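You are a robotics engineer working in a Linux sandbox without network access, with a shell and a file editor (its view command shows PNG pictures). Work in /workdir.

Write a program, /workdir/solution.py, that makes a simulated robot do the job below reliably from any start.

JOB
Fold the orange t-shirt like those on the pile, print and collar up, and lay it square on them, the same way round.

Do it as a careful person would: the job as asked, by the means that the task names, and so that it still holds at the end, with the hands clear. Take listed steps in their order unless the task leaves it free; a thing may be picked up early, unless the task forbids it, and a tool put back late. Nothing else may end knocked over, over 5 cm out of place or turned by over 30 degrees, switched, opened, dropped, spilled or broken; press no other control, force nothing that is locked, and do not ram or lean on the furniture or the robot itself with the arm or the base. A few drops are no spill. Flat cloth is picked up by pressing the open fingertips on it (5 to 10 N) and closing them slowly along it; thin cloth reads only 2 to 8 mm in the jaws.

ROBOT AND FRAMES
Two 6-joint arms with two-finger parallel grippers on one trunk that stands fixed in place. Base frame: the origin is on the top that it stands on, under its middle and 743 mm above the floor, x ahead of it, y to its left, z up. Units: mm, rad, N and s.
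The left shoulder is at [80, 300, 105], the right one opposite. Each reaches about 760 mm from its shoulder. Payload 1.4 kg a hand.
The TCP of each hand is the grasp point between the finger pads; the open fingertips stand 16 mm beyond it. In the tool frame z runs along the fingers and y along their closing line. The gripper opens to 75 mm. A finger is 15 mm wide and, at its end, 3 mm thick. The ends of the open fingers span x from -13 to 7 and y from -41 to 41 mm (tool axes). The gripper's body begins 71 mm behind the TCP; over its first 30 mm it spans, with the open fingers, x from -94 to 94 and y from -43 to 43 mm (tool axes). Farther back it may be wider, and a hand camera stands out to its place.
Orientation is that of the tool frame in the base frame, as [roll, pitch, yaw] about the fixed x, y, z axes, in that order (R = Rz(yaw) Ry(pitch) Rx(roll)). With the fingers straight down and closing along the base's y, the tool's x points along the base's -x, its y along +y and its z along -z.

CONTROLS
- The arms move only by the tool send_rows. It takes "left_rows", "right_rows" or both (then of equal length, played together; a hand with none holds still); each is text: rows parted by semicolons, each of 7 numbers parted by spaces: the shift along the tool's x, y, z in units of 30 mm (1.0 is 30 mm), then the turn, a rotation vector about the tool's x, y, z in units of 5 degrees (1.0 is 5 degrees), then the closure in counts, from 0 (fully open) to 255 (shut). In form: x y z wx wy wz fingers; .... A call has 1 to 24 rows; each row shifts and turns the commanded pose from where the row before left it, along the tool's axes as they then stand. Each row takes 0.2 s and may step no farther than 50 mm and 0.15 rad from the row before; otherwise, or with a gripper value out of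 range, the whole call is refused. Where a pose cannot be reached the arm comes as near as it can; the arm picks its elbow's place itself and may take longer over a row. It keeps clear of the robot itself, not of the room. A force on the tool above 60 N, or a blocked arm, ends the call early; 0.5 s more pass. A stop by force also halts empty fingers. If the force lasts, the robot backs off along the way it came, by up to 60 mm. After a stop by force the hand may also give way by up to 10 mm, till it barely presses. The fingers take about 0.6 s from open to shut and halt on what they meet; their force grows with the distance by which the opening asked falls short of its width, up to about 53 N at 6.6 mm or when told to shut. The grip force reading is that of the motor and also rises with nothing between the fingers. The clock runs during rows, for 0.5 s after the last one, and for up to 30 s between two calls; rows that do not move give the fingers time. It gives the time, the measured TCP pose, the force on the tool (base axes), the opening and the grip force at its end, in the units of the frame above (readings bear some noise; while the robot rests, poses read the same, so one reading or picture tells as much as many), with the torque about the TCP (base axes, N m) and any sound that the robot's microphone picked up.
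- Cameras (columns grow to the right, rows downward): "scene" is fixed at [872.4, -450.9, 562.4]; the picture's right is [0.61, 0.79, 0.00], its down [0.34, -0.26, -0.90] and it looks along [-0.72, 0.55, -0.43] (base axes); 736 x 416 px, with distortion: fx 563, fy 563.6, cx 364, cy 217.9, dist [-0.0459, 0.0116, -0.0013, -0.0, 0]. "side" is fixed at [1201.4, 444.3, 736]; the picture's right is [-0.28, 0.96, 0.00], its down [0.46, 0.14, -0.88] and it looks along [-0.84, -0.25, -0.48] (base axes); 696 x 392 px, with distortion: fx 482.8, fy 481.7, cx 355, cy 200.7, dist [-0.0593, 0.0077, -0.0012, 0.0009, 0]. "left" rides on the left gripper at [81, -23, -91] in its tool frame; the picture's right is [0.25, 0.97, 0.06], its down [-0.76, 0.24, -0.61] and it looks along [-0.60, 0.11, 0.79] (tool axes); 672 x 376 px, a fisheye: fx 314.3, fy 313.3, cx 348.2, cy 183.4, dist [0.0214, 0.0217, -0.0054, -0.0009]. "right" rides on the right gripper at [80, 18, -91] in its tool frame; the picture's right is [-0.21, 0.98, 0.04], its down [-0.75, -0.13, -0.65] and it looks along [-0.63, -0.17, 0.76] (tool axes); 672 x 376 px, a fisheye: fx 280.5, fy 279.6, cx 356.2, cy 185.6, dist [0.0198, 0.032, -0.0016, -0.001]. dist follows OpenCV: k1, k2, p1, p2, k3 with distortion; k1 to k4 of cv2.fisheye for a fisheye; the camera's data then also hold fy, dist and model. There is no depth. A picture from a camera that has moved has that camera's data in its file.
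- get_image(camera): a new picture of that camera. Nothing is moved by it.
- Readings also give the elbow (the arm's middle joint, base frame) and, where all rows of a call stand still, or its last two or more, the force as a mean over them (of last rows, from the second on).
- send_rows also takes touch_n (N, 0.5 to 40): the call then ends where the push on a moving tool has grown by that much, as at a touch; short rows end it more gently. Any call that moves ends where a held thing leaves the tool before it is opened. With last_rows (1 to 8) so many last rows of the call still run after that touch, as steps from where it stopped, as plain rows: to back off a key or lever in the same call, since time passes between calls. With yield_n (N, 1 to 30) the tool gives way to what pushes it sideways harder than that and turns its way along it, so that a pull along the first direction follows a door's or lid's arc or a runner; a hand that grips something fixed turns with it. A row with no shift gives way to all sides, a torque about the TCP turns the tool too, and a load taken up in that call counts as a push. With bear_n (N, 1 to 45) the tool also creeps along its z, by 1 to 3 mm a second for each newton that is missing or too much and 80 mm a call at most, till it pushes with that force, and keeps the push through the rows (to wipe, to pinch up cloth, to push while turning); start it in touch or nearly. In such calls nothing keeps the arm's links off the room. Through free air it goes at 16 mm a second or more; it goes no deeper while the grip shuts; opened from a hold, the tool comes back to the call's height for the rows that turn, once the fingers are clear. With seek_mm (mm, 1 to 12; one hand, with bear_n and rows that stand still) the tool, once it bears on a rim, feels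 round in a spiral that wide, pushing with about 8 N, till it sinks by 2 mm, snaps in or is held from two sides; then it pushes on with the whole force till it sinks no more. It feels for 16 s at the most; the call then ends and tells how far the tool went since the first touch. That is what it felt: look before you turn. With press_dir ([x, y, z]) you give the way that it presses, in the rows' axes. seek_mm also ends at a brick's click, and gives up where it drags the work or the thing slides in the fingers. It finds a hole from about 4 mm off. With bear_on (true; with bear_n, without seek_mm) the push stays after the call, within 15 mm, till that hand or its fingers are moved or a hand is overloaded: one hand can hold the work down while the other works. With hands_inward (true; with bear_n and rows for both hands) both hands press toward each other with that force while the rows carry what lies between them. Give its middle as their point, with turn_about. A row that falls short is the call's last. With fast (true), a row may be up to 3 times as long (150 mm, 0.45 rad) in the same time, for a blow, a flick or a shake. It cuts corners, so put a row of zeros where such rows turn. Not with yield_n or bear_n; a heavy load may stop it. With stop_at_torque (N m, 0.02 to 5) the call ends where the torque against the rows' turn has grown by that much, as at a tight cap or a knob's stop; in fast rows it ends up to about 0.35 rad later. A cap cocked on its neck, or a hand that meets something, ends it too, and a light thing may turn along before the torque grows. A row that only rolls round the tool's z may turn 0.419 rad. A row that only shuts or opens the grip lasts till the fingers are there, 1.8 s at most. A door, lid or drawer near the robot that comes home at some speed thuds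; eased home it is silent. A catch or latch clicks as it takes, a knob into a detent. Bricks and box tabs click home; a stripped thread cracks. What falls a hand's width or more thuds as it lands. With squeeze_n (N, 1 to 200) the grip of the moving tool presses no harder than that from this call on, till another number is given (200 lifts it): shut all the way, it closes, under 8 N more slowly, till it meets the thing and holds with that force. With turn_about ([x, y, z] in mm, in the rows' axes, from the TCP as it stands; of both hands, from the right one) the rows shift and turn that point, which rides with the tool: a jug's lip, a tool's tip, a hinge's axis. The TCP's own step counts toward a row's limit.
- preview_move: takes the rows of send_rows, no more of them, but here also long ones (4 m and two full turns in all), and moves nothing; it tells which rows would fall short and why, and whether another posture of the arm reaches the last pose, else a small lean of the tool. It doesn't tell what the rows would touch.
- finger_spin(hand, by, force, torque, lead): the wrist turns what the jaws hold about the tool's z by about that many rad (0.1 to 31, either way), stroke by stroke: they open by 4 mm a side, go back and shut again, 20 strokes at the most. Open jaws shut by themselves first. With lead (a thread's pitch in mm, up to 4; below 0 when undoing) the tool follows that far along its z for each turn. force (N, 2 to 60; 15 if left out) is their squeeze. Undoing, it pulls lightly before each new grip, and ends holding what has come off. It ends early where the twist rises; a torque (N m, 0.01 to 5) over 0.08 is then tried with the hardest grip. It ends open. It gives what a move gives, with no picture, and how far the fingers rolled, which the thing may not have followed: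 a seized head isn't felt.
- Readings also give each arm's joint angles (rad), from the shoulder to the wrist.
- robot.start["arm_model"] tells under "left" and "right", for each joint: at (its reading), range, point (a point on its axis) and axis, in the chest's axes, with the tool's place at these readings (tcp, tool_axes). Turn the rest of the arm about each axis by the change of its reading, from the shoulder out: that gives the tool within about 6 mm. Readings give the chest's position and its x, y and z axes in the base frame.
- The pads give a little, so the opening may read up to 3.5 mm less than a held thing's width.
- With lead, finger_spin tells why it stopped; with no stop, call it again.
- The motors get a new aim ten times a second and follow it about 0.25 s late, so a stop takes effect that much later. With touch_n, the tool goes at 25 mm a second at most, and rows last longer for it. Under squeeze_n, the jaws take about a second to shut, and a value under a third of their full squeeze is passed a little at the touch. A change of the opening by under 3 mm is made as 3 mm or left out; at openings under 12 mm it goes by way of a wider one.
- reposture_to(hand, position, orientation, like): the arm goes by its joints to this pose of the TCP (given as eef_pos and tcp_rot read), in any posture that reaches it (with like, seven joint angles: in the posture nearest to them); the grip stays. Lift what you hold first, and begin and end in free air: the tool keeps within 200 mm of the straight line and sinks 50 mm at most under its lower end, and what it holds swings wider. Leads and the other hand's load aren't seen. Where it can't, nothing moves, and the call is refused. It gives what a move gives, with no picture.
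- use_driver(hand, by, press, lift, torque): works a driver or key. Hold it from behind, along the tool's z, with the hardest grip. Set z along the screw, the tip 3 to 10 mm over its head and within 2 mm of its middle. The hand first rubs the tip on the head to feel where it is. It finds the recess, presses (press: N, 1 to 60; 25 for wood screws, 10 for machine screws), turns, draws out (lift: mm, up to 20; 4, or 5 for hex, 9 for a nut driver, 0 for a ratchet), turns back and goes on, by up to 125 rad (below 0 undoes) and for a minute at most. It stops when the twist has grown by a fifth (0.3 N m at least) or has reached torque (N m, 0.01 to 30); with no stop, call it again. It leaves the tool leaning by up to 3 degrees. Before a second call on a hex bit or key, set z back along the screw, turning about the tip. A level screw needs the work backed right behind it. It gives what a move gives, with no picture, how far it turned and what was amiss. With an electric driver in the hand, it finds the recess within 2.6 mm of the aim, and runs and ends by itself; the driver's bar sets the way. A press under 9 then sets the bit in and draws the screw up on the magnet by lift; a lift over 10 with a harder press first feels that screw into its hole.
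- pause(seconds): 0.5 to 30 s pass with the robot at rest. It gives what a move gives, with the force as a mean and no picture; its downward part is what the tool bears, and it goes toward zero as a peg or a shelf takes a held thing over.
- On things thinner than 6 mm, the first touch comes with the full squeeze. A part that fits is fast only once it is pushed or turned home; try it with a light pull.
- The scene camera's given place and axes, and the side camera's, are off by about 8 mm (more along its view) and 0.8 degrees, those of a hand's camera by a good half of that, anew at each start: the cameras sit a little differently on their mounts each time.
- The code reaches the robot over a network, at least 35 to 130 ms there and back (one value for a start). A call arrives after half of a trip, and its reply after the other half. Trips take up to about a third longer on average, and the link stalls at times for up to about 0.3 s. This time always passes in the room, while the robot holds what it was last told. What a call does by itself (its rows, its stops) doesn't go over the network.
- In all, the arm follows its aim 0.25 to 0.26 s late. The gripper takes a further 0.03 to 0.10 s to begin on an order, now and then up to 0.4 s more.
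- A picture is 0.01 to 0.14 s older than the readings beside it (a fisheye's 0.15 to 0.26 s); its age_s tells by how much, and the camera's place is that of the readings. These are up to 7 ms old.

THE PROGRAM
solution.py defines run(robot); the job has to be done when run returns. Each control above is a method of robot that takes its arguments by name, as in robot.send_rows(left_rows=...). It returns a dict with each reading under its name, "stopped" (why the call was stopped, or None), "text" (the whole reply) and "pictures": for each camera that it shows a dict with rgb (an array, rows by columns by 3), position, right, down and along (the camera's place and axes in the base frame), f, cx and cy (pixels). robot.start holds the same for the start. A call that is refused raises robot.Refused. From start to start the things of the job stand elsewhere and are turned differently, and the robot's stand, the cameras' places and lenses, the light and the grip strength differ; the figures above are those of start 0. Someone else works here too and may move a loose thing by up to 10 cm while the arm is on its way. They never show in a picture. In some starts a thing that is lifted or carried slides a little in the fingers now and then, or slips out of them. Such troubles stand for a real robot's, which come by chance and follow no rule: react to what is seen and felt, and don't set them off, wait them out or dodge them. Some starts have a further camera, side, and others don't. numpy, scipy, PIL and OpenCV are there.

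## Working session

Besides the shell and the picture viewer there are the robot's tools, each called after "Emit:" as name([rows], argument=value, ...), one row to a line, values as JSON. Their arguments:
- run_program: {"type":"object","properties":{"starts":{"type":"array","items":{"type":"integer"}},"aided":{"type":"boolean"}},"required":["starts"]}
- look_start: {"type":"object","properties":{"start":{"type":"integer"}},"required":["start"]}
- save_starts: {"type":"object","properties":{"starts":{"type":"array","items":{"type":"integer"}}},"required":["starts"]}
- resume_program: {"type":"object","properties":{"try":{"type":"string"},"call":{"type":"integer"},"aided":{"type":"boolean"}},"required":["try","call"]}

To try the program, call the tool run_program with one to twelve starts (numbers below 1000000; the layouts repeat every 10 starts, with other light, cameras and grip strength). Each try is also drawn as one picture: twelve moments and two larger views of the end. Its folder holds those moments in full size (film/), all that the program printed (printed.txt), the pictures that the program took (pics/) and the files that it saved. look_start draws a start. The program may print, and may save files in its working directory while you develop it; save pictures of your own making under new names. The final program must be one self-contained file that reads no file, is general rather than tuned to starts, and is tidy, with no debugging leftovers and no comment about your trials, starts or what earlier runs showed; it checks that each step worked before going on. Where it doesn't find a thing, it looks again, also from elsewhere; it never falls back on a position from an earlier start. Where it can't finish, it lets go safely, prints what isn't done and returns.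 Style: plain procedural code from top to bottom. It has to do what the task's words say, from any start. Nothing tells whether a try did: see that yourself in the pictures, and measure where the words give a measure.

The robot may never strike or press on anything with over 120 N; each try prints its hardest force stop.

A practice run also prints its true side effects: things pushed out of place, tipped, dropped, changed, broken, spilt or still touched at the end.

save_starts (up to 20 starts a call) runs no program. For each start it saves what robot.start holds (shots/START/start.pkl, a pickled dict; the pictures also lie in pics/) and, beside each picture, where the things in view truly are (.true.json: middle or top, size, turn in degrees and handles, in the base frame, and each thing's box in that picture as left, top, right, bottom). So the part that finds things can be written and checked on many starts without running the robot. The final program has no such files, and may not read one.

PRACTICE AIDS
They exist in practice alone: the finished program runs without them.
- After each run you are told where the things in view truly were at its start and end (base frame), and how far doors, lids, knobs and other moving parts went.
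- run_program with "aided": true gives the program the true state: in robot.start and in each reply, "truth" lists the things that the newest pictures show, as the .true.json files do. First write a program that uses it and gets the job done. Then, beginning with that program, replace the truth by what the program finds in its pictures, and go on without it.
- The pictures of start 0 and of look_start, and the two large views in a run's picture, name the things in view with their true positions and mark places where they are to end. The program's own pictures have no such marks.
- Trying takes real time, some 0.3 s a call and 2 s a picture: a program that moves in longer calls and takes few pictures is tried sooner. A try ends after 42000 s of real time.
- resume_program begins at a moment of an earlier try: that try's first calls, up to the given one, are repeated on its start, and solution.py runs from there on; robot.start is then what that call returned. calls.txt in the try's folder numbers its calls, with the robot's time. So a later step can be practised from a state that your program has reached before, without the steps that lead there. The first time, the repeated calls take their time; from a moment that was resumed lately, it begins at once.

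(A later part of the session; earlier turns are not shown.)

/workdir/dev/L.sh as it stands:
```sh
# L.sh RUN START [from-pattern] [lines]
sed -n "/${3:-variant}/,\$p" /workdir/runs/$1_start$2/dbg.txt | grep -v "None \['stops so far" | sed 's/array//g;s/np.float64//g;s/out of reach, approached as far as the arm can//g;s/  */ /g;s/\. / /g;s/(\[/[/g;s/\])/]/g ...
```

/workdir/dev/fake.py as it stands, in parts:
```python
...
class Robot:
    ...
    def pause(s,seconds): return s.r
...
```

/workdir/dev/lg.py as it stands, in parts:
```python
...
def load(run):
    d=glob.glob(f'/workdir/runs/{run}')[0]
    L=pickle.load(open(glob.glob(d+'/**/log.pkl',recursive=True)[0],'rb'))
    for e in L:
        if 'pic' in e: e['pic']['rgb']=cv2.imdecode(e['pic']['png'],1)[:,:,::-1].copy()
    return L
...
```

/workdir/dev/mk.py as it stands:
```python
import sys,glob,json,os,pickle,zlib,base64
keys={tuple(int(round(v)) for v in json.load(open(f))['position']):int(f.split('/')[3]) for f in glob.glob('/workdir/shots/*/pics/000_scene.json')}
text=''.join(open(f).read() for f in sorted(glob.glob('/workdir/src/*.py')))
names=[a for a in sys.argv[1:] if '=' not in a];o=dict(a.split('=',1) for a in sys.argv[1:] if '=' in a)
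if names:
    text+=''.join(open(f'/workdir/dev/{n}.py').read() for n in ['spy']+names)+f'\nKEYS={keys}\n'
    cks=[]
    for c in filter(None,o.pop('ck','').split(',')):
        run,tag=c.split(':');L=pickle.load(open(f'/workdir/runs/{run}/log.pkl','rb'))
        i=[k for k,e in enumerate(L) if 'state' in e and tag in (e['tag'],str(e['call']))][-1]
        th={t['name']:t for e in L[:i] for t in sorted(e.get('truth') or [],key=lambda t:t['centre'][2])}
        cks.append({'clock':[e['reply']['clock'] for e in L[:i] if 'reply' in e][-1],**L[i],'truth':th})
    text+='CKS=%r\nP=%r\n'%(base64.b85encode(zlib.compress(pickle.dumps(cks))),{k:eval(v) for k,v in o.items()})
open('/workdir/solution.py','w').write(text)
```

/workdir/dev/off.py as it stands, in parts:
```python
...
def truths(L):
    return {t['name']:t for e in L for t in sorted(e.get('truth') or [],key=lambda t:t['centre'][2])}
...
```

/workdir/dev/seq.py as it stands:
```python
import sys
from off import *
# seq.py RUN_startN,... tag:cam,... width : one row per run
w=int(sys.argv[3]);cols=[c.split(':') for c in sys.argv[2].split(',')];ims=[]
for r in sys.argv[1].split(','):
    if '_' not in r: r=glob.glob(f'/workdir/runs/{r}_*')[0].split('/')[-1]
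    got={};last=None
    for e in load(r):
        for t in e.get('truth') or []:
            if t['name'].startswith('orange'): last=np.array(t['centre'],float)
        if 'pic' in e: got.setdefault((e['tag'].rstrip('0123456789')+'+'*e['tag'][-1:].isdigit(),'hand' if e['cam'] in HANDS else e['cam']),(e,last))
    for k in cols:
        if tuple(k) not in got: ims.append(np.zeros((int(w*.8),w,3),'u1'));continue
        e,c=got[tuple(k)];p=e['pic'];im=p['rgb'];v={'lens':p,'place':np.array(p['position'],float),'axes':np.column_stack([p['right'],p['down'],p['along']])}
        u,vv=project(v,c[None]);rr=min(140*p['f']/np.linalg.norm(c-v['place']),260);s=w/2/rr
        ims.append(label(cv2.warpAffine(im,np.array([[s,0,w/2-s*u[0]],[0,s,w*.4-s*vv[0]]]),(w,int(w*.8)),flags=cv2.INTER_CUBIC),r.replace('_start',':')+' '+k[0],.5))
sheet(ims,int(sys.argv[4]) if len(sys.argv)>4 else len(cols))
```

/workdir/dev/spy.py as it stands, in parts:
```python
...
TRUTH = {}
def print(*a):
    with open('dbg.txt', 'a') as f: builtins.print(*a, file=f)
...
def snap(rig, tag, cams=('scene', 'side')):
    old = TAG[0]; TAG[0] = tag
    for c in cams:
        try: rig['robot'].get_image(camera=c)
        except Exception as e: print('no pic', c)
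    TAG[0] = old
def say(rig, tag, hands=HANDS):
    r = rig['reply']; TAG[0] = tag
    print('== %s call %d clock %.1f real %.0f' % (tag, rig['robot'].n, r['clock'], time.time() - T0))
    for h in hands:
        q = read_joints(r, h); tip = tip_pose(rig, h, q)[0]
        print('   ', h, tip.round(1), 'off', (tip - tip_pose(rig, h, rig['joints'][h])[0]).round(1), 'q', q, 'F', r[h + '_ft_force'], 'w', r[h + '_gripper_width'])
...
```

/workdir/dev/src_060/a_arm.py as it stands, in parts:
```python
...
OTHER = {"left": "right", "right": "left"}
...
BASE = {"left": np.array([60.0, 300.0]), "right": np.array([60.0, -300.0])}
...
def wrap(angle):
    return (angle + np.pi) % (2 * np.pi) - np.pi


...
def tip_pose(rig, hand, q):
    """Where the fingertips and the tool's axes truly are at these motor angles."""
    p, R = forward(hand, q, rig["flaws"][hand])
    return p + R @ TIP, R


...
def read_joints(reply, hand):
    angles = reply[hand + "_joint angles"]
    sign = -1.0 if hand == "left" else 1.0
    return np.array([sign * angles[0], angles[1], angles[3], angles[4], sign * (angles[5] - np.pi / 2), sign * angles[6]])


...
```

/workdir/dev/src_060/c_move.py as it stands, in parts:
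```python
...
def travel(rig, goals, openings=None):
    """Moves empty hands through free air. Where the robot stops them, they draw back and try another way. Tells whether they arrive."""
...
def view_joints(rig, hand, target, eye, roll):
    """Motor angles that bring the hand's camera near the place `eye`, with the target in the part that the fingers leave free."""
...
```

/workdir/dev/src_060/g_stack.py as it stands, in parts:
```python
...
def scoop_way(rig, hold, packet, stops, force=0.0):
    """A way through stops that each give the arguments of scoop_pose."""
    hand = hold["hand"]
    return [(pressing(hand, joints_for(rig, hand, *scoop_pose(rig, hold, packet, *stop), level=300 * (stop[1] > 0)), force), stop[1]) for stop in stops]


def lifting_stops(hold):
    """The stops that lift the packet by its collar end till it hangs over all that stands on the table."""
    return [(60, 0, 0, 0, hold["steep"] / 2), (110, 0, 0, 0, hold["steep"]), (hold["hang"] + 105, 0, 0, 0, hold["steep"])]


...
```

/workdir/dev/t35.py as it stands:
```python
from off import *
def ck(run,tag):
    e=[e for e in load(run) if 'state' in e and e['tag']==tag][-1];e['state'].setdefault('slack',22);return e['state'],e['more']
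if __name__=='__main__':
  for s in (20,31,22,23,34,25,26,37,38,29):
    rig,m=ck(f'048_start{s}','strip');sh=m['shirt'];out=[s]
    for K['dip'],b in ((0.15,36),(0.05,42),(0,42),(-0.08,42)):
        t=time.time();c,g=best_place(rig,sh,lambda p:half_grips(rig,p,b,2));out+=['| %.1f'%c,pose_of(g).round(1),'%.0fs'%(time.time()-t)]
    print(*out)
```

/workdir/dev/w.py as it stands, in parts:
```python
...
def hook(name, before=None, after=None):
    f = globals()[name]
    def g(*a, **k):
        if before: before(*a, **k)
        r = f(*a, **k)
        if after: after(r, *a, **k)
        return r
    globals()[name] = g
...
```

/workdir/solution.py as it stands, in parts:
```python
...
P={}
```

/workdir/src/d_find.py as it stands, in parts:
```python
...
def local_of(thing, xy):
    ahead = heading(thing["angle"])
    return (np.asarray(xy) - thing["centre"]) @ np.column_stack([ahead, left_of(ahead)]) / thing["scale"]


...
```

View /workdir/v/a.jpg

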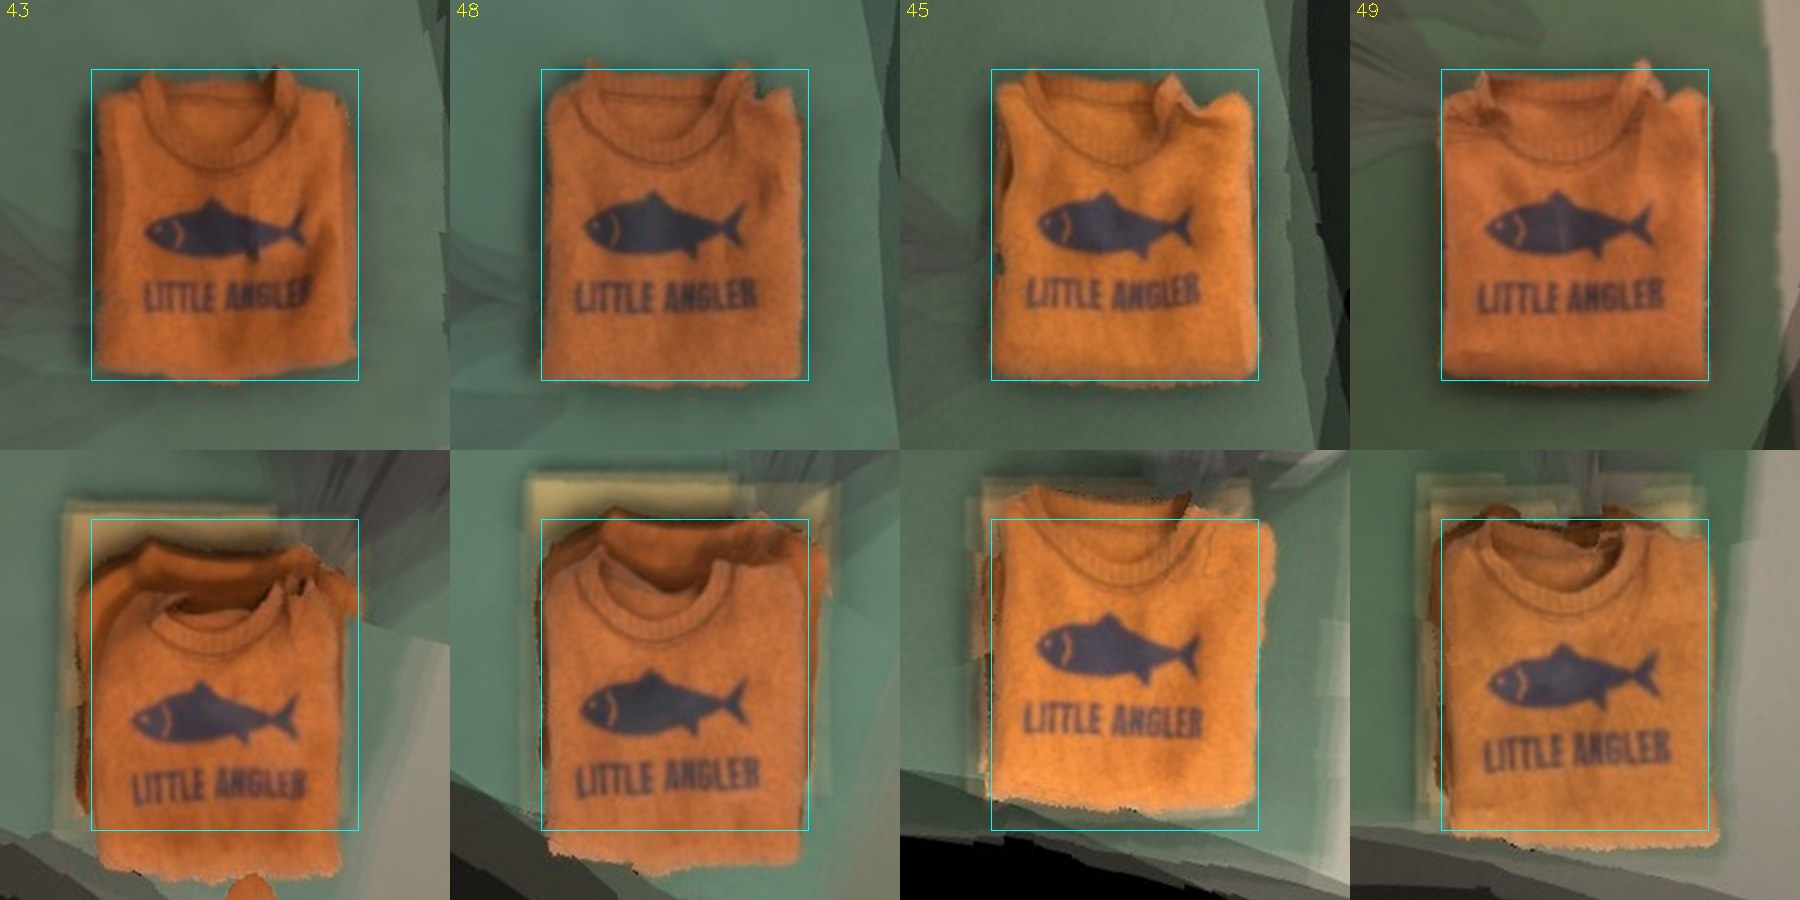

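```bash
cd /workdir/dev && cat e16.py R.sh; grep CHECKPOINT ../runs/060_start48/dbg.txt ../runs/060_start43/dbg.txt; cat queue.txt
```

```text
def true_state(tag):
    T = TRUTH; o = T['orange club t-shirt']; p = T['folded club t-shirt']
    a = np.radians(T['shirt board']['yaw'] + 90); a += np.pi * (abs(wrap(a - RIG[0]['pile']['angle'])) > 2)
    F = {'centre': np.array(p['centre'][:2]), 'angle': a, 'scale': 1}
    c = local_of(F, np.array(o['corners'])[:, :2]); q = c[np.argsort(np.arctan2(*(c - c.mean(0)).T[::-1]))]
    f = lambda x: ' '.join('%d' % round(v) for v in np.ravel(x))
    print('TRUE', tag, '| mean', f(local_of(F, o['centre'][:2])), '| neck', f(local_of(F, o['neck'][:2])), '| corners', ', '.join(map(f, q)), '| turn', f(np.degrees(angle_of(q[1] + q[2] - q[0] - q[3]))),
          '| z', f([o['centre'][2] - p['top_z'], o['top_z'] - p['top_z']]), 'open', o['lies_open'], '| pile', f(p['centre']), f(p['top_z']))
RIG = []
def glance(rig, tag):
    stage(tag); c = rig['pile']['centre']
    look_around(rig, nearer_hand(c), c, NEAR_STANDS[1:2], 75); true_state(tag); snap(rig, tag, ['side', 'scene'])
def pat_test(rig, force, places):
    pile = rig['pile']
    for at in places:
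        grip = make_grip([np.r_[spot(pile, at), rig['table'] + pile['top'] + 20]], 0, pinch_axes(0, np.arange(8) * np.pi / 8, 0.0))
        plan = choose(rig, plan_grips(rig, [grip]), 99) or plan_grips(rig, [grip])[0][1]
        (hand, grip), = plan.items()
        way = [(pressing(hand, joints_for(rig, hand, grip['tips'][0] + h * UP, grip['R']), f * force), 0) for h, f in ((60, 0), (25, 0), (10, 0), (0, 0.5), (-2, 1), (-2.1, 1), (-2, 0.3), (10, 0), (60, 0))]
        travel(rig, {hand: way[0][0]}); follow(rig, {hand: way[:6]}); say(rig, 'pat', [hand]); follow(rig, {hand: way[6:]})
def main(rig):
    pop_variant(); K.update(P); RIG.append(rig)
    packet = restore(rig)['packet']
    hand, flip, skew = P['hold']; length = packet['size'][0]
    hold = {"hand": hand, "flip": flip, "skew": skew, "steep": K['steep'], "flat": K['flat'], "hang": length - K["depth"] * np.cos(skew),
            "at": np.array([length / 2 - K["depth"] * np.cos(skew), -K.get('aside', 15) * np.sin(skew)]), }
    plan = plan_grips(rig, scoop_grips(rig, hold, packet))[0][1]
    if scoop(rig, hold, packet, plan) and carry(rig, hold, packet):
        glance(rig, 'laid')
        for force in P.get('pat', []):
            pat_test(rig, force, [(-65, 0), (-15, 0), (35, 0)]); glance(rig, 'laid%d' % force)
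for r in "$@"; do for d in /workdir/runs/${r}_*; do echo "$(basename $d) $(grep -m1 ^variant $d/dbg.txt | sed "s/'//g;s/variant//;s/steps: 1, //;s/thick: 2, //")  w $(grep -A1 -E '== (scooped|above)' $d/dbg.txt | grep -o ' w .*' | tr -d '\nw') top $(grep -m1 '^ *scooped' $d/dbg.txt | sed 's/.*scooped \[(\[[^]]*\], //;s/).*//')"; grep -E 'TRUE|NOTE|Error|Not done' $d/dbg.txt | cut -c6-170; done; done
../runs/060_start48/dbg.txt:CHECKPOINT flat 88
../runs/060_start48/dbg.txt:CHECKPOINT strip 215
../runs/060_start48/dbg.txt:CHECKPOINT packet 267
../runs/060_start48/dbg.txt:CHECKPOINT scoop 347
../runs/060_start43/dbg.txt:CHECKPOINT flat 85
../runs/060_start43/dbg.txt:CHECKPOINT strip 214
../runs/060_start43/dbg.txt:CHECKPOINT packet 266
../runs/060_start43/dbg.txt:CHECKPOINT scoop 346
```

```bash
cd /workdir/dev && cat > e17.py <<'E'

plain_follow = follow
def where(rig, packet):
    o = TRUTH['orange club t-shirt']; f = lambda x: ' '.join('%d' % round(v) for v in np.ravel(x))
    return 'mean %s neck %s %d top %d' % (f(local_of(packet, o['centre'][:2])), f(local_of(packet, o['neck'][:2])), o['neck'][2] - rig['table'], o['top_z'] - rig['table'])
def scoop_watch(rig, hold, packet, plan):
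    global follow
    hand = hold['hand']
    def f(rig, ways, pace=0.9):
        if list(ways) == [hand] and len(ways[hand]) > 15 and ways[hand][-1][1] == 75 and P.get('watch'):
            way = ways[hand]; cuts = [0, *P['watch'], len(way)]
            for n, (a, b) in enumerate(zip(cuts, cuts[1:])):
                plain_follow(rig, {hand: way[a:b]}, pace); say(rig, 'in' + 'abcdefghij'[n], [hand]); snap(rig, 'in' + 'abcdefghij'[n], [hand, 'scene', 'side'])
                tip, R = tip_pose(rig, hand, read_joints(rig['reply'], hand)); low = tip - R[:, 1] * np.sign(R[2, 1]) * 37.5
                print('    low', local_of(packet, low[:2]).round(), (low[2] - rig['table']).round(1), 'tilt %.2f roll %.2f' % (np.arccos(-R[2, 2]), R[2, 0]), where(rig, packet))
            return True
        return plain_follow(rig, ways, pace)
    follow = f
hook('scoop', scoop_watch)
E
echo "hold=('left',0,0.0),steep=0.3,flat=0.3,watch=(8,10,12,14,16,18)" > queue.txt; python mk.py w e9 e16 e17 ck=060_start48:scoop
```

```text
(no output)
```

Emit:
resume_program(try="060_start48", call=347, aided=true)

```text
start 48: the program ran to its end; ended at 500 s after 51 calls; force stops 0; side effects: none; picture: runs/061_start48/film.png
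truly, at the start (base frame, mm): orange club t-shirt middle [321.0, 184.0, -6.0], its own corners (two of the hem, then the upper outer ends) [[575.0, 197.0, -6.0], [409.0, -55.0, -6.0], [109.0, 47.0, -5.0], [363.0, 432.0, -5.0]], the middle of its top edge [170.0, 283.0, -6.0], 100% lying open; folded club t-shirt middle [587.0, 413.0, 33.0]; folded club t-shirt middle [583.0, 410.0, 14.0]; shirt board middle [583.0, 411.0, -2.0], turned 81.0 degrees; shirt basket middle [332.0, 605.0, 25.0], turned 64.0 degrees
truly, at the end (base frame, mm): orange club t-shirt middle [610.0, 402.0, 56.0], its own corners (two of the hem, then the upper outer ends) [[530.0, 392.0, 53.0], [544.0, 436.0, 55.0], [560.0, 363.0, 62.0], [609.0, 459.0, 58.0]], the middle of its top edge [536.0, 411.0, 45.0], 25% lying open; folded club t-shirt middle [586.0, 413.0, 33.0]; folded club t-shirt middle [583.0, 410.0, 13.0]; shirt board middle [583.0, 411.0, -2.0], turned 81.0 degrees; shirt basket middle [332.0, 605.0, 25.0], turned 64.0 degrees
```

```bash
cd /workdir/dev && W=170 bash L.sh 061 48 variant 60 | grep -v '^==' ; python seq.py 061_start48 ina:hand,inb:hand,inc:hand,ind:hand,ine:hand,inf:hand,ing:hand,scooped:hand 460 4
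```

```text
variant {'hold': ('left', 0, 0.0), 'steep': 0.3, 'flat': 0.3, 'watch': (8, 10, 12, 14, 16, 18)}
restored scoop 347 {'hold': ('left', 0, 0.0), 'steep': 0.3, 'flat': 0.3, 'watch': (8, 10, 12, 14, 16, 18)}
CHECKPOINT scoop 1
 left [318.7 200.1 30.7] off [1 1.9 6.6] q [ 0.29 0.2 2.51 0.22 1.22 -0.2 ] F [0.9, 2.7, 1.2] w 74.8
 low [110 -2.] 2.3 tilt 1.22 roll -0.00 mean -14 2 neck 86 10 1 top 36
 left [325.8 182 30.8] off [1 1.9 6.4] q [ 0.22 0.18 2.56 -0.01 1.19 -0.41] F [-0.8, 2.9, 1.7] w 74.8
 low [91 -2.] 2.4 tilt 1.22 roll -0.00 mean -14 2 neck 85 9 0 top 36
 left [332.3 162.8 30.4] off [0.8 0.8 5.7] q [ 0.14 0.18 2.61 -0.23 1.16 -0.6 ] F [-1.9, 2.5, 3.0] w 74.8
 low [70 -1.] 1.9 tilt 1.22 roll 0.00 mean -15 2 neck 66 9 0 top 38
 left [339.4 145 30.4] off [1.3 0.9 5.7] q [ 0.06 0.2 2.63 -0.41 1.11 -0.75] F [-1.5, 3.0, 1.6] w 75.0
 low [51 -1.] 2.0 tilt 1.22 roll -0.00 mean -16 1 neck 46 9 0 top 38
 left [344.6 127.5 30.4] off [0 1.4 5.8] q [-0.01 0.22 2.63 -0.53 1.07 -0.87] F [-1.8, 4.3, 3.5] w 74.8
 low [33 1.] 1.9 tilt 1.22 roll 0.01 mean -19 2 neck 28 11 0 top 45
 left [350.3 110.8 30.3] off [-0.6 2.5 6.2] q [-0.07 0.25 2.63 -0.62 1.02 -0.96] F [-0.1, 3.3, 2.7] w 74.8
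 low [15 1.] 1.9 tilt 1.22 roll 0.01 mean -23 2 neck 10 12 0 top 50
 left [348.2 118.8 30.3] off [ 2 -2.6 5.9] q [-0.04 0.24 2.62 -0.58 1.05 -0.91] F [-0.1, -1.4, 1.0] w 74.8
 low [23 -0.] 1.8 tilt 1.22 roll 0.00 mean -22 1 neck 17 12 0 top 49
 left [342.1 130 18.3] off [-1 -1.2 1.9] q [ 0.01 0.3 2.64 -0.6 1.11 -0.84] F [0.2, 0.1, -1.0] w 7.0
 scooped [[358.0, 82.0, 8.0], 36.0), [583.0, 410.0, 14.0], 24.0), [587.0, 413.0, 33.0], 44.0)]
 left [683.8 402.8 223.4] off [-0.5 -1.5 1 ] q [ 0.33 0.9 0.47 0.86 0.4 -1.25] F [-3.3, -0.8, -1.3] w 6.6
 left [470.7 434.3 149.1] off [ 0.3 -3.3 -1 ] q [ 0.62 0.08 1.97 0.31 0.61 -1.04] F [0.2, -0.7, -1.3] w 59.7
TRUE laid | mean -25 7 | neck 49 10 | corners -118 -64, 70 -63, 73 72, -103 96 | turn -4 | z 13 34 open 0.25 | pile 586 413 33 43
```

View /workdir/v/a.jpg

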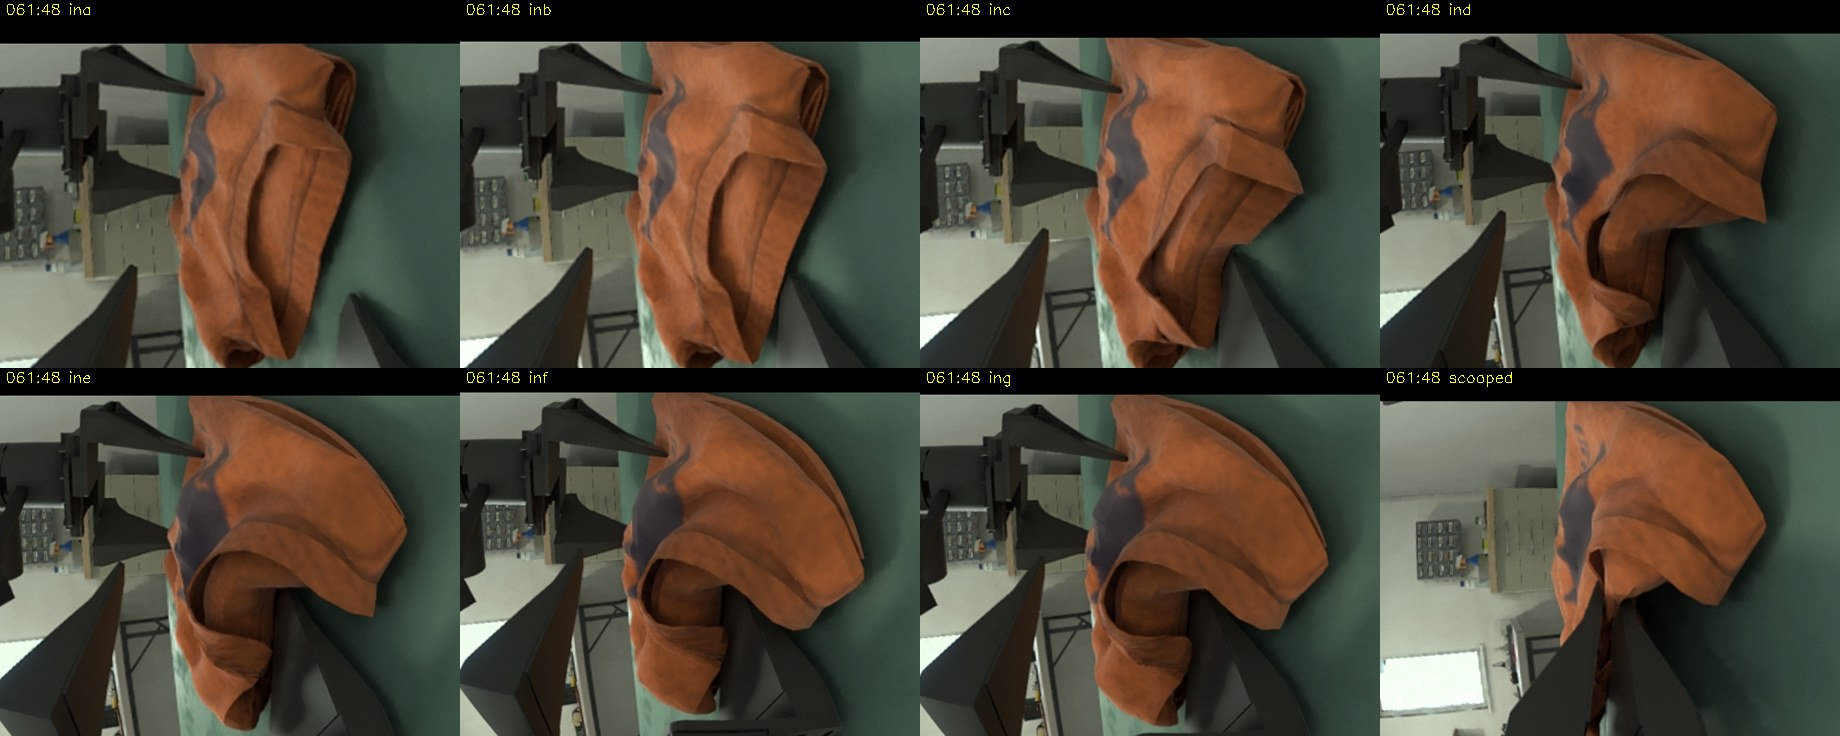

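```bash
cd /workdir/dev && cat > t44.py <<'E'
from t35 import *
for run in ('060','048'):
  for d in sorted(glob.glob(f'/workdir/runs/{run}_*')):
    r=d.split('/')[-1];L=pickle.load(open(d+'/log.pkl','rb'))
    i=[k for k,e in enumerate(L) if 'state' in e and e['tag']=='scoop']
    if not i: continue
    e=L[i[-1]];p=e['more']['packet'];t=e['state']['table'];o=truths(L[:i[-1]])['orange club t-shirt']
    j=[k for k,x in enumerate(L) if x['tag']=='scooped'][-1];o2=truths(L[:j+1])['orange club t-shirt']
    f=lambda x:' '.join('%d'%round(v) for v in np.ravel(x));g=lambda q:f([*local_of(p,q[:2]),q[2]-t])
    print(r,'len/2 %d'%(p['size'][0]/2),'| neck',g(o['neck']),'->',g(o2['neck']),'| hem',g(o['corners'][0]),',',g(o['corners'][1]),'| mean',g(o['centre']),'->',g(o2['centre']), [k for k in o if k not in('name','centre','corners','neck')] if r.endswith('30') else '')
E
python t44.py; python seq.py 060_start44,060_start46,060_start47,060_start56 above:side,above:scene,above:hand 400 6
```

```text
060_start30 len/2 94 | neck 95 14 9 -> 360 -147 264 | hem -81 -89 26 , 72 -89 5 | mean -4 -5 11 -> 354 -200 177 ['top_z', 'own_corners', 'lies_open']
060_start40 len/2 95 | neck 95 5 7 -> 389 -167 242 | hem -70 -85 31 , 80 -86 7 | mean -4 -4 11 -> 362 -197 161 
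060_start41 len/2 96 | neck 88 5 11 -> 714 54 242 | hem 77 -80 9 , 83 82 27 | mean -6 2 15 -> 726 0 176 
060_start43 len/2 95 | neck 97 17 -3 -> 157 -420 203 | hem -76 -62 12 , 89 -63 -3 | mean 1 10 8 -> 151 -433 157 
060_start44 len/2 99 | neck 86 11 4 -> -291 392 260 | hem 69 95 20 , -96 96 12 | mean -12 9 14 -> -304 446 181 
060_start45 len/2 98 | neck 88 6 7 -> 284 -338 273 | hem -92 -88 16 , 71 -87 6 | mean -8 -9 13 -> 271 -399 194 
060_start46 len/2 96 | neck 88 0 0 -> -298 594 257 | hem 79 81 28 , -87 91 9 | mean -8 1 11 -> -283 625 161 
060_start47 len/2 100 | neck 93 3 3 -> -138 515 277 | hem 82 72 17 , -99 83 8 | mean -10 0 11 -> -124 563 191 
060_start48 len/2 100 | neck 88 9 1 -> 137 -407 223 | hem -101 -75 12 , 79 -68 16 | mean -13 1 12 -> 142 -424 164 
060_start49 len/2 99 | neck 88 10 3 -> 787 -21 234 | hem 72 -83 -1 , 79 84 9 | mean -10 3 7 -> 797 -68 174 
060_start56 len/2 100 | neck 92 -1 -3 -> -376 581 265 | hem 87 81 11 , -97 88 3 | mean -12 1 8 -> -356 630 183 
048_start20 len/2 92 | neck 86 4 0 -> 138 -289 245 | hem -80 -88 6 , 76 -94 -2 | mean -1 -2 8 -> 109 -299 177 
048_start22 len/2 97 | neck 90 3 5 -> 141 -335 251 | hem -94 -79 19 , 80 -80 3 | mean -8 2 12 -> 105 -379 183 
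048_start23 len/2 95 | neck 89 11 8 -> 489 -178 242 | hem -91 -69 6 , 81 -68 9 | mean -6 8 10 -> 485 -236 166 
048_start25 len/2 96 | neck 93 7 7 -> 704 -339 223 | hem -83 -92 22 , 81 -78 7 | mean -3 -6 15 -> 704 -350 156 
048_start31 len/2 98 | neck 91 -8 5 -> 566 -71 255 | hem 81 -84 12 , 82 71 4 | mean -8 -3 13 -> 562 -108 176 
048_start35 len/2 95 | neck 85 -6 1 -> 489 -391 224 | hem -89 -88 13 , 75 -87 31 | mean -9 -4 12 -> 490 -400 154 
048_start36 len/2 95 | neck 89 -2 8 -> 87 -10 14 | hem 82 80 -3 , -83 78 -1 | mean -8 0 8 -> -12 -5 8 
048_start37 len/2 94 | neck 83 8 3 -> -85 537 267 | hem 74 87 10 , -96 82 10 | mean -11 2 11 -> -86 557 167 
```

View /workdir/v/a.jpg

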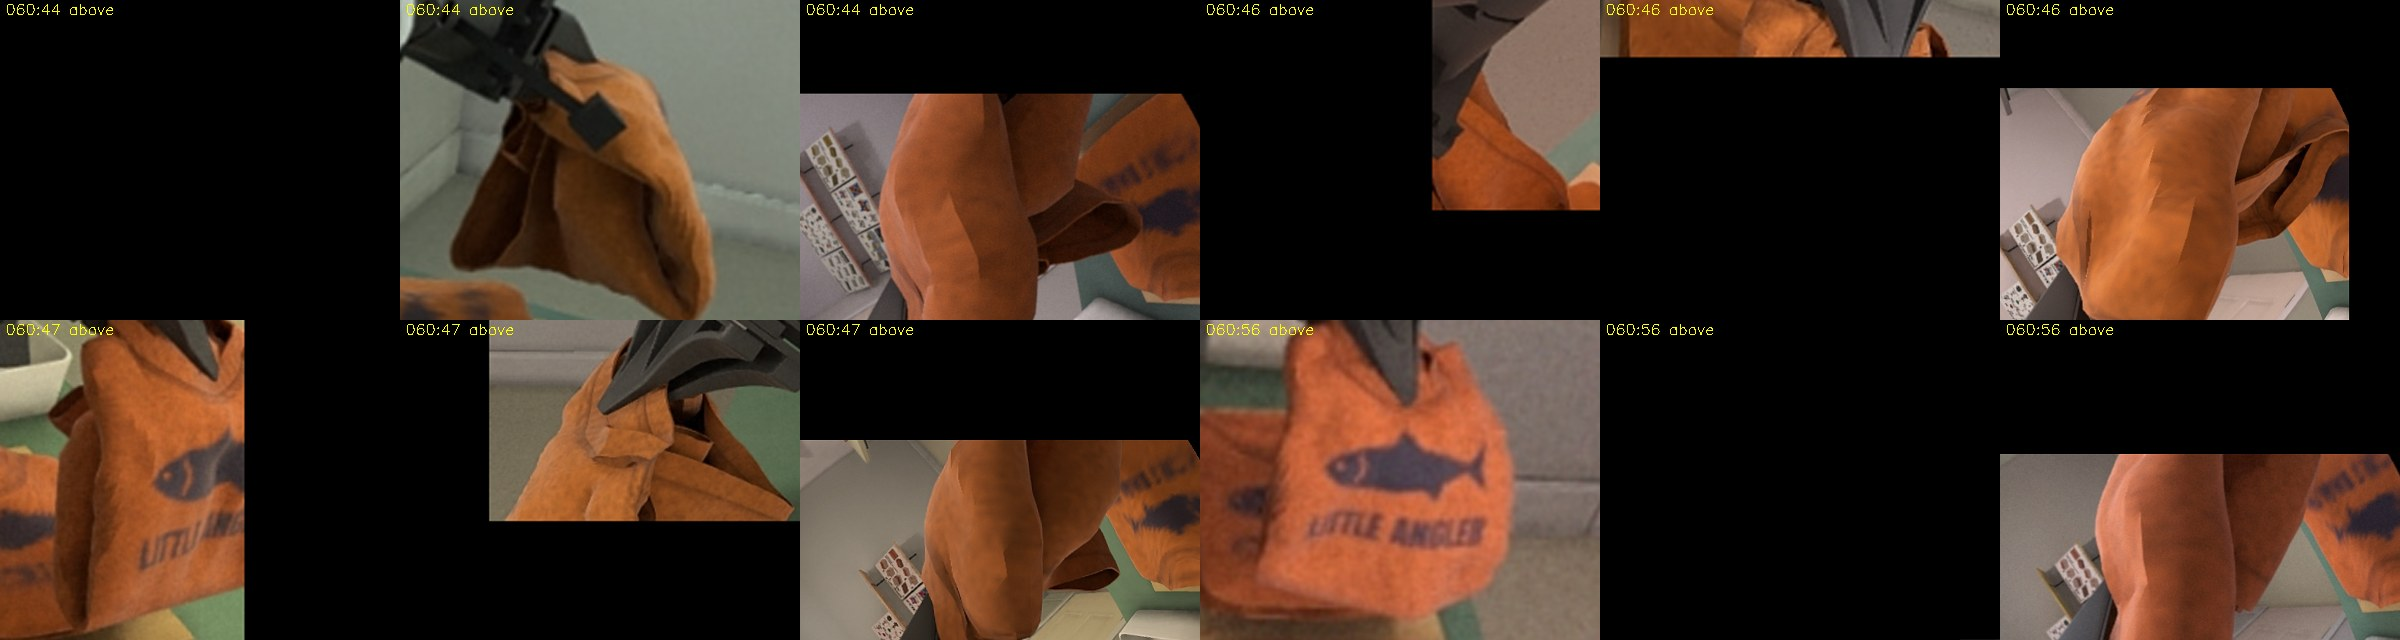

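```bash
cd /workdir/dev && grep 'CHECKPOINT scoop' ../runs/060_start{41,45}/dbg.txt; echo "hold=('left',0,0.0),steep=0.3,flat=0.3,watch=(10,12,13,14,16,18)" > queue.txt; python mk.py w e9 e16 e17 ck=060_start41:scoop
```

```text
../runs/060_start41/dbg.txt:CHECKPOINT scoop 307
../runs/060_start45/dbg.txt:CHECKPOINT scoop 329
```

Emit:
resume_program(try="060_start41", call=307, aided=true)

```text
start 41: the program ran to its end; ended at 522 s after 52 calls; force stops 0; side effects: none; picture: runs/062_start41/film.png
truly, at the start (base frame, mm): orange club t-shirt middle [317.0, 246.0, -3.0], its own corners (two of the hem, then the upper outer ends) [[100.0, 114.0, -4.0], [126.0, 414.0, -3.0], [438.0, 466.0, -2.0], [398.0, 7.0, -2.0]], the middle of its top edge [497.0, 230.0, -4.0], 100% lying open; folded club t-shirt middle [428.0, 577.0, 35.0]; folded club t-shirt middle [425.0, 574.0, 16.0]; shirt board middle [425.0, 575.0, 0.0], turned 84.0 degrees; shirt basket middle [119.0, 616.0, 27.0], turned 87.0 degrees
truly, at the end (base frame, mm): orange club t-shirt middle [438.0, 570.0, 58.0], its own corners (two of the hem, then the upper outer ends) [[352.0, 557.0, 62.0], [368.0, 601.0, 62.0], [417.0, 528.0, 66.0], [390.0, 577.0, 51.0]], the middle of its top edge [346.0, 579.0, 56.0], 26% lying open; folded club t-shirt middle [427.0, 577.0, 34.0]; folded club t-shirt middle [425.0, 574.0, 16.0]; shirt board middle [425.0, 575.0, 0.0], turned 84.0 degrees; shirt basket middle [119.0, 616.0, 27.0], turned 87.0 degrees
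```

```bash
cd /workdir/dev && W=170 bash L.sh 062 41 variant 60 | grep -E 'low|TRUE' ; python seq.py 062_start41 ina:hand,inb:hand,inc:hand,ind:hand,ine:hand,inf:hand,ing:hand,scooped:hand 460 4
```

```text
 low [96 -9.] 8.2 tilt 1.24 roll -0.01 mean -9 3 neck 87 4 11 top 40
 low [ 77 -10.] 7.7 tilt 1.24 roll -0.01 mean -9 3 neck 87 4 11 top 40
 low [ 68 -10.] 7.4 tilt 1.24 roll -0.01 mean -9 3 neck 83 4 11 top 40
 low [ 59 -11.] 7.9 tilt 1.24 roll -0.01 mean -9 3 neck 82 2 13 top 41
 low [ 41 -11.] 8.0 tilt 1.24 roll -0.01 mean -9 1 neck 76 2 16 top 45
 low [ 22 -13.] 8.3 tilt 1.24 roll -0.01 mean -12 1 neck 64 -1 18 top 49
 low [ 23 -13.] 9.5 tilt 1.24 roll -0.04 mean -12 1 neck 66 -1 18 top 50
TRUE laid | mean -12 6 | neck 81 6 | corners -101 -77, 79 -66, 82 82, -93 91 | turn 0 | z 13 36 open 0.26 | pile 427 577 34 45
```

View /workdir/v/a.jpg

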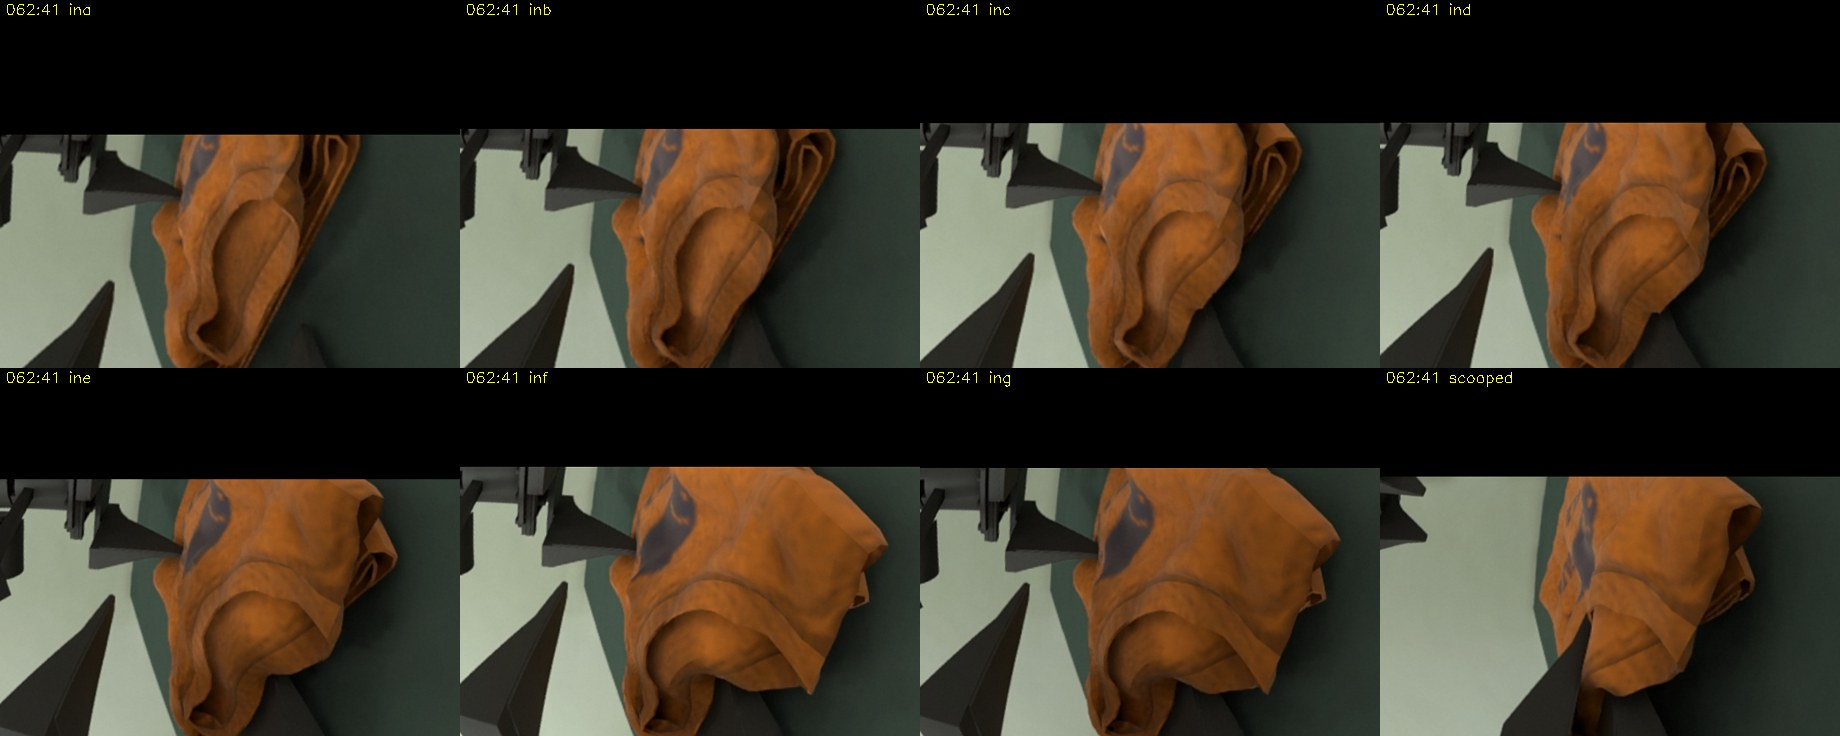

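```bash
cd /workdir/dev && cat >> e17.py <<'E'
plain_carry = carry
def carry(rig, hold, packet):
    if not P.get('under'): return plain_carry(rig, hold, packet)
    hand = hold['hand']; other = OTHER[hand]; s = np.sign(BASE[hand][1])
    follow(rig, {hand: scoop_way(rig, hold, packet, lifting_stops(hold))}, 0.7)
    q = rig['joints'][hand]; tip, R = tip_pose(rig, hand, q); way = []
    out = packet['angle']; goal = out + wrap(-s * np.pi / 2 - out)
    for t in np.linspace(0, 1, 6)[1:]:
        place = {**packet, 'centre': (1 - t) * packet['centre'] + t * np.array([380, s * 120])}
        way += scoop_way(rig, hold, place, [(230, 0, 0, 0, hold['steep'] + t * (1.1 - hold['steep']))])
    follow(rig, {hand: way}, 0.7)
    for k, roll in enumerate(P['under']):
        q = rig['joints'][hand].copy(); q[5] = roll; follow(rig, {hand: [(q, 0)]}, 0.7)
        tip = tip_pose(rig, hand, q)[0]
        if not k: travel(rig, {other: view_joints(rig, other, tip - [0, 0, 30], tip + [0, -s * 260, 30], 0.0)})
        rig['reply'] = rig['robot'].pause(seconds=0.5); snap(rig, 'under' + 'abcdef'[k], [other, 'scene', 'side'])
    return False
E
echo "hold=('left',0,0.0),steep=0.3,flat=0.3,under=(-2,0,2)" > queue.txt; python mk.py w e9 e16 e17 ck=060_start41:scoop
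```

```text
(no output)
```

Emit:
resume_program(try="060_start41", call=307, aided=true)

```text
start 41: the program ran to its end; ended at 522 s after 30 calls; force stops 0; side effects: club tee is still touched; picture: runs/063_start41/film.png
truly, at the start (base frame, mm): orange club t-shirt middle [317.0, 246.0, -3.0], its own corners (two of the hem, then the upper outer ends) [[100.0, 114.0, -4.0], [126.0, 414.0, -3.0], [438.0, 466.0, -2.0], [398.0, 7.0, -2.0]], the middle of its top edge [497.0, 230.0, -4.0], 100% lying open; folded club t-shirt middle [428.0, 577.0, 35.0]; folded club t-shirt middle [425.0, 574.0, 16.0]; shirt board middle [425.0, 575.0, 0.0], turned 84.0 degrees; shirt basket middle [119.0, 616.0, 27.0], turned 87.0 degrees
truly, at the end (base frame, mm): orange club t-shirt middle [461.0, 169.0, 192.0], its own corners (two of the hem, then the upper outer ends) [[465.0, 199.0, 274.0], [429.0, 159.0, 266.0], [486.0, 207.0, 206.0], [457.0, 171.0, 239.0]], the middle of its top edge [447.0, 176.0, 277.0], 10% lying open
```

```bash
cd /workdir/dev && python seq.py 063_start41 undera:hand,underb:hand,underc:hand,undera:scene,underb:scene,underc:scene 460 3
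```

```text
(no output)
```

View /workdir/v/a.jpg

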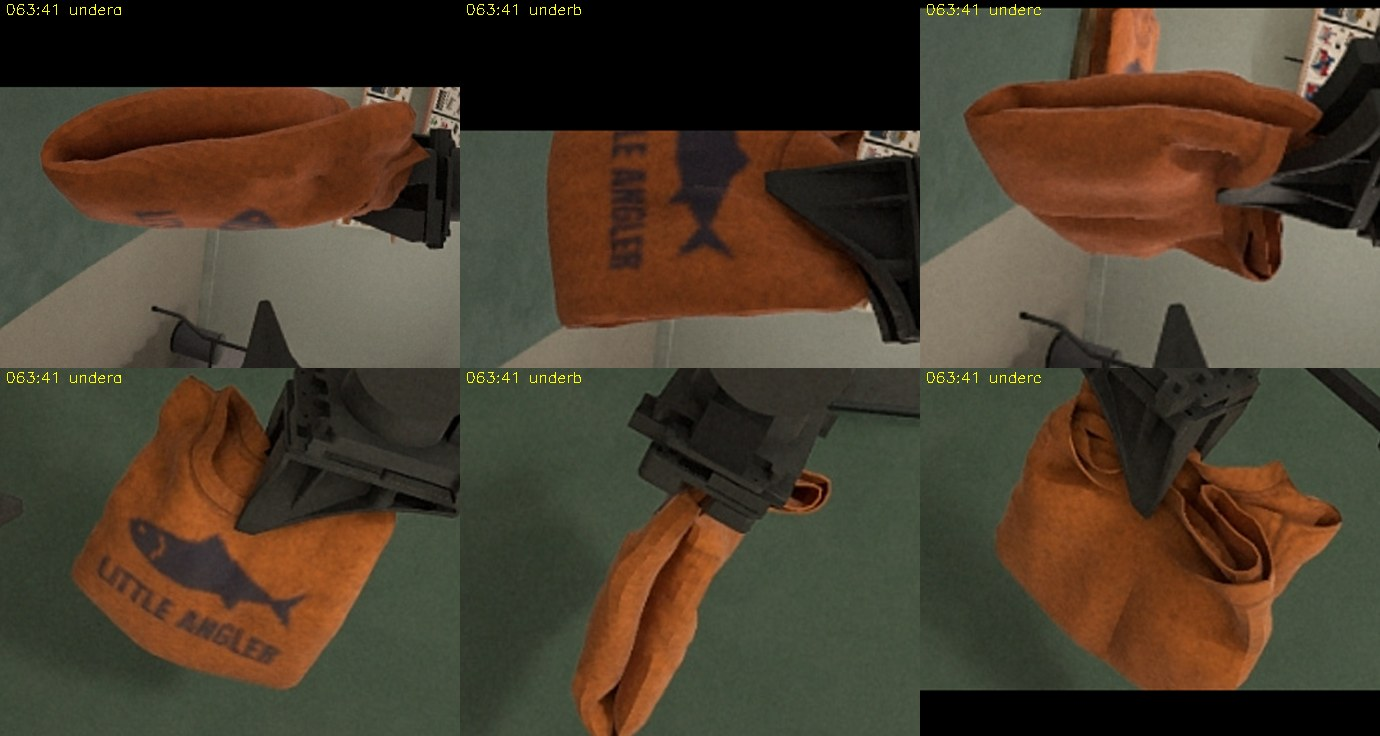

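```bash
cd /workdir/dev && cat > t44.py <<'E'
from t35 import *
for run in sys.argv[1:]:
  for d in sorted(glob.glob(f'/workdir/runs/{run}_*')):
    r=d.split('/')[-1];L=pickle.load(open(d+'/log.pkl','rb'))
    i=[k for k,e in enumerate(L) if 'state' in e and e['tag']=='scoop']
    if not i: continue
    e=L[i[-1]];p=e['more']['packet'];T=truths(L[:i[-1]]);o=T['orange club t-shirt'];t=T['shirt board']['centre'][2]-7
    f=lambda x:' '.join('%3d'%round(v) for v in np.ravel(x));g=lambda q:f([*local_of(p,q[:2]),q[2]-t])
    n=local_of(p,o['neck'][:2])[0];h=local_of(p,np.array(o['own_corners'])[:2,:2])[:,0]
    o2=truths(L)['orange club t-shirt'];P=e['state']['pile'];n2=local_of(P,o2['neck'][:2])[0];h2=local_of(P,np.array(o2['own_corners'])[:2,:2])[:,0]
    print(r,'len/2 %3d'%(p['size'][0]/2),'| neck',g(o['neck']),'| hem',g(o['own_corners'][0]),',',g(o['own_corners'][1]),'| over',f(n-h),'-> laid',f(n2-h2), 'neck-mean',f(n-local_of(p,o['centre'][:2])[0]),f(n2-local_of(P,o2['centre'][:2])[0]))
print({k:v for k,v in T['folded club t-shirt'].items()})
E
python t44.py 060 048
```

```text
060_start30 len/2  94 | neck  95  14  12 | hem  85  21  15 ,  64 -31  12 | over  10  31 -> laid   7  30 neck-mean  99 104
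060_start40 len/2  95 | neck  95   5  11 | hem  73  30  13 ,  74 -32  11 | over  21  21 -> laid  34  31 neck-mean  99  99
060_start41 len/2  96 | neck  88   5  10 | hem  75  21  16 ,  65 -19  15 | over  13  23 -> laid  11  21 neck-mean  95  92
060_start43 len/2  95 | neck  97  17   3 | hem  85  39  12 ,  58 -35  10 | over  12  39 -> laid -18   5 neck-mean  96  55
060_start44 len/2  99 | neck  86  11   4 | hem  61  37  11 ,  58 -28  10 | over  25  28 -> laid  26  49 neck-mean  98 104
060_start45 len/2  98 | neck  88   6   8 | hem  69  20  10 ,  65 -35  12 | over  19  23 -> laid  15  29 neck-mean  96  97
060_start46 len/2  96 | neck  88   0   3 | hem  61  20  10 ,   4 -22  11 | over  27  84 -> laid  28  95 neck-mean  97 104
060_start47 len/2 100 | neck  93   3   6 | hem  66  26  10 ,  62 -13  10 | over  27  31 -> laid  29  29 neck-mean 103 103
060_start48 len/2 100 | neck  88   9   3 | hem  70  26  12 ,  56 -19   9 | over  18  32 -> laid  -5   9 neck-mean 101  78
060_start49 len/2  99 | neck  88  10   9 | hem  73  33  10 ,  65 -27  14 | over  15  24 -> laid   9  15 neck-mean  98  91
060_start56 len/2 100 | neck  92  -1   3 | hem  53  24  10 , -18 -19  10 | over  39 110 -> laid  40 108 neck-mean 104 105
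048_start20 len/2  92 | neck  86   4   4 | hem  84  41  12 ,  65 -45   9 | over   2  21 -> laid   1  20 neck-mean  87  83
048_start22 len/2  97 | neck  90   3   7 | hem  67  23  10 ,  70 -21  15 | over  23  20 -> laid  13  15 neck-mean  98  95
048_start23 len/2  95 | neck  89  11  12 | hem  74  32  11 ,  60 -15  13 | over  15  29 -> laid  14  30 neck-mean  95  95
048_start25 len/2  96 | neck  93   7   6 | hem  76  15  10 ,  70 -28  14 | over  17  23 -> laid  15  15 neck-mean  96  86
048_start31 len/2  98 | neck  91  -8   7 | hem  77  19  11 ,  71 -27  12 | over  14  20 -> laid   7  20 neck-mean  99  96
048_start35 len/2  95 | neck  85  -6   3 | hem  57  -7  12 ,  57 -23  10 | over  28  28 -> laid  24  10 neck-mean  94  81
048_start36 len/2  95 | neck  89  -2  14 | hem  73  28  10 ,  80 -10  15 | over  16   9 -> laid  18 -13 neck-mean  97 -45
048_start37 len/2  94 | neck  83   8   5 | hem  66  34  10 ,  74 -32  11 | over  18   9 -> laid  14  14 neck-mean  94  92
{'name': 'folded club t-shirt', 'centre': [581.0, -291.0, 32.0], 'corners': [[622.0, -403.0, 29.0], [683.0, -237.0, 40.0], [519.0, -200.0, 39.0], [495.0, -373.0, 32.0]], 'top_z': 43.0}
```

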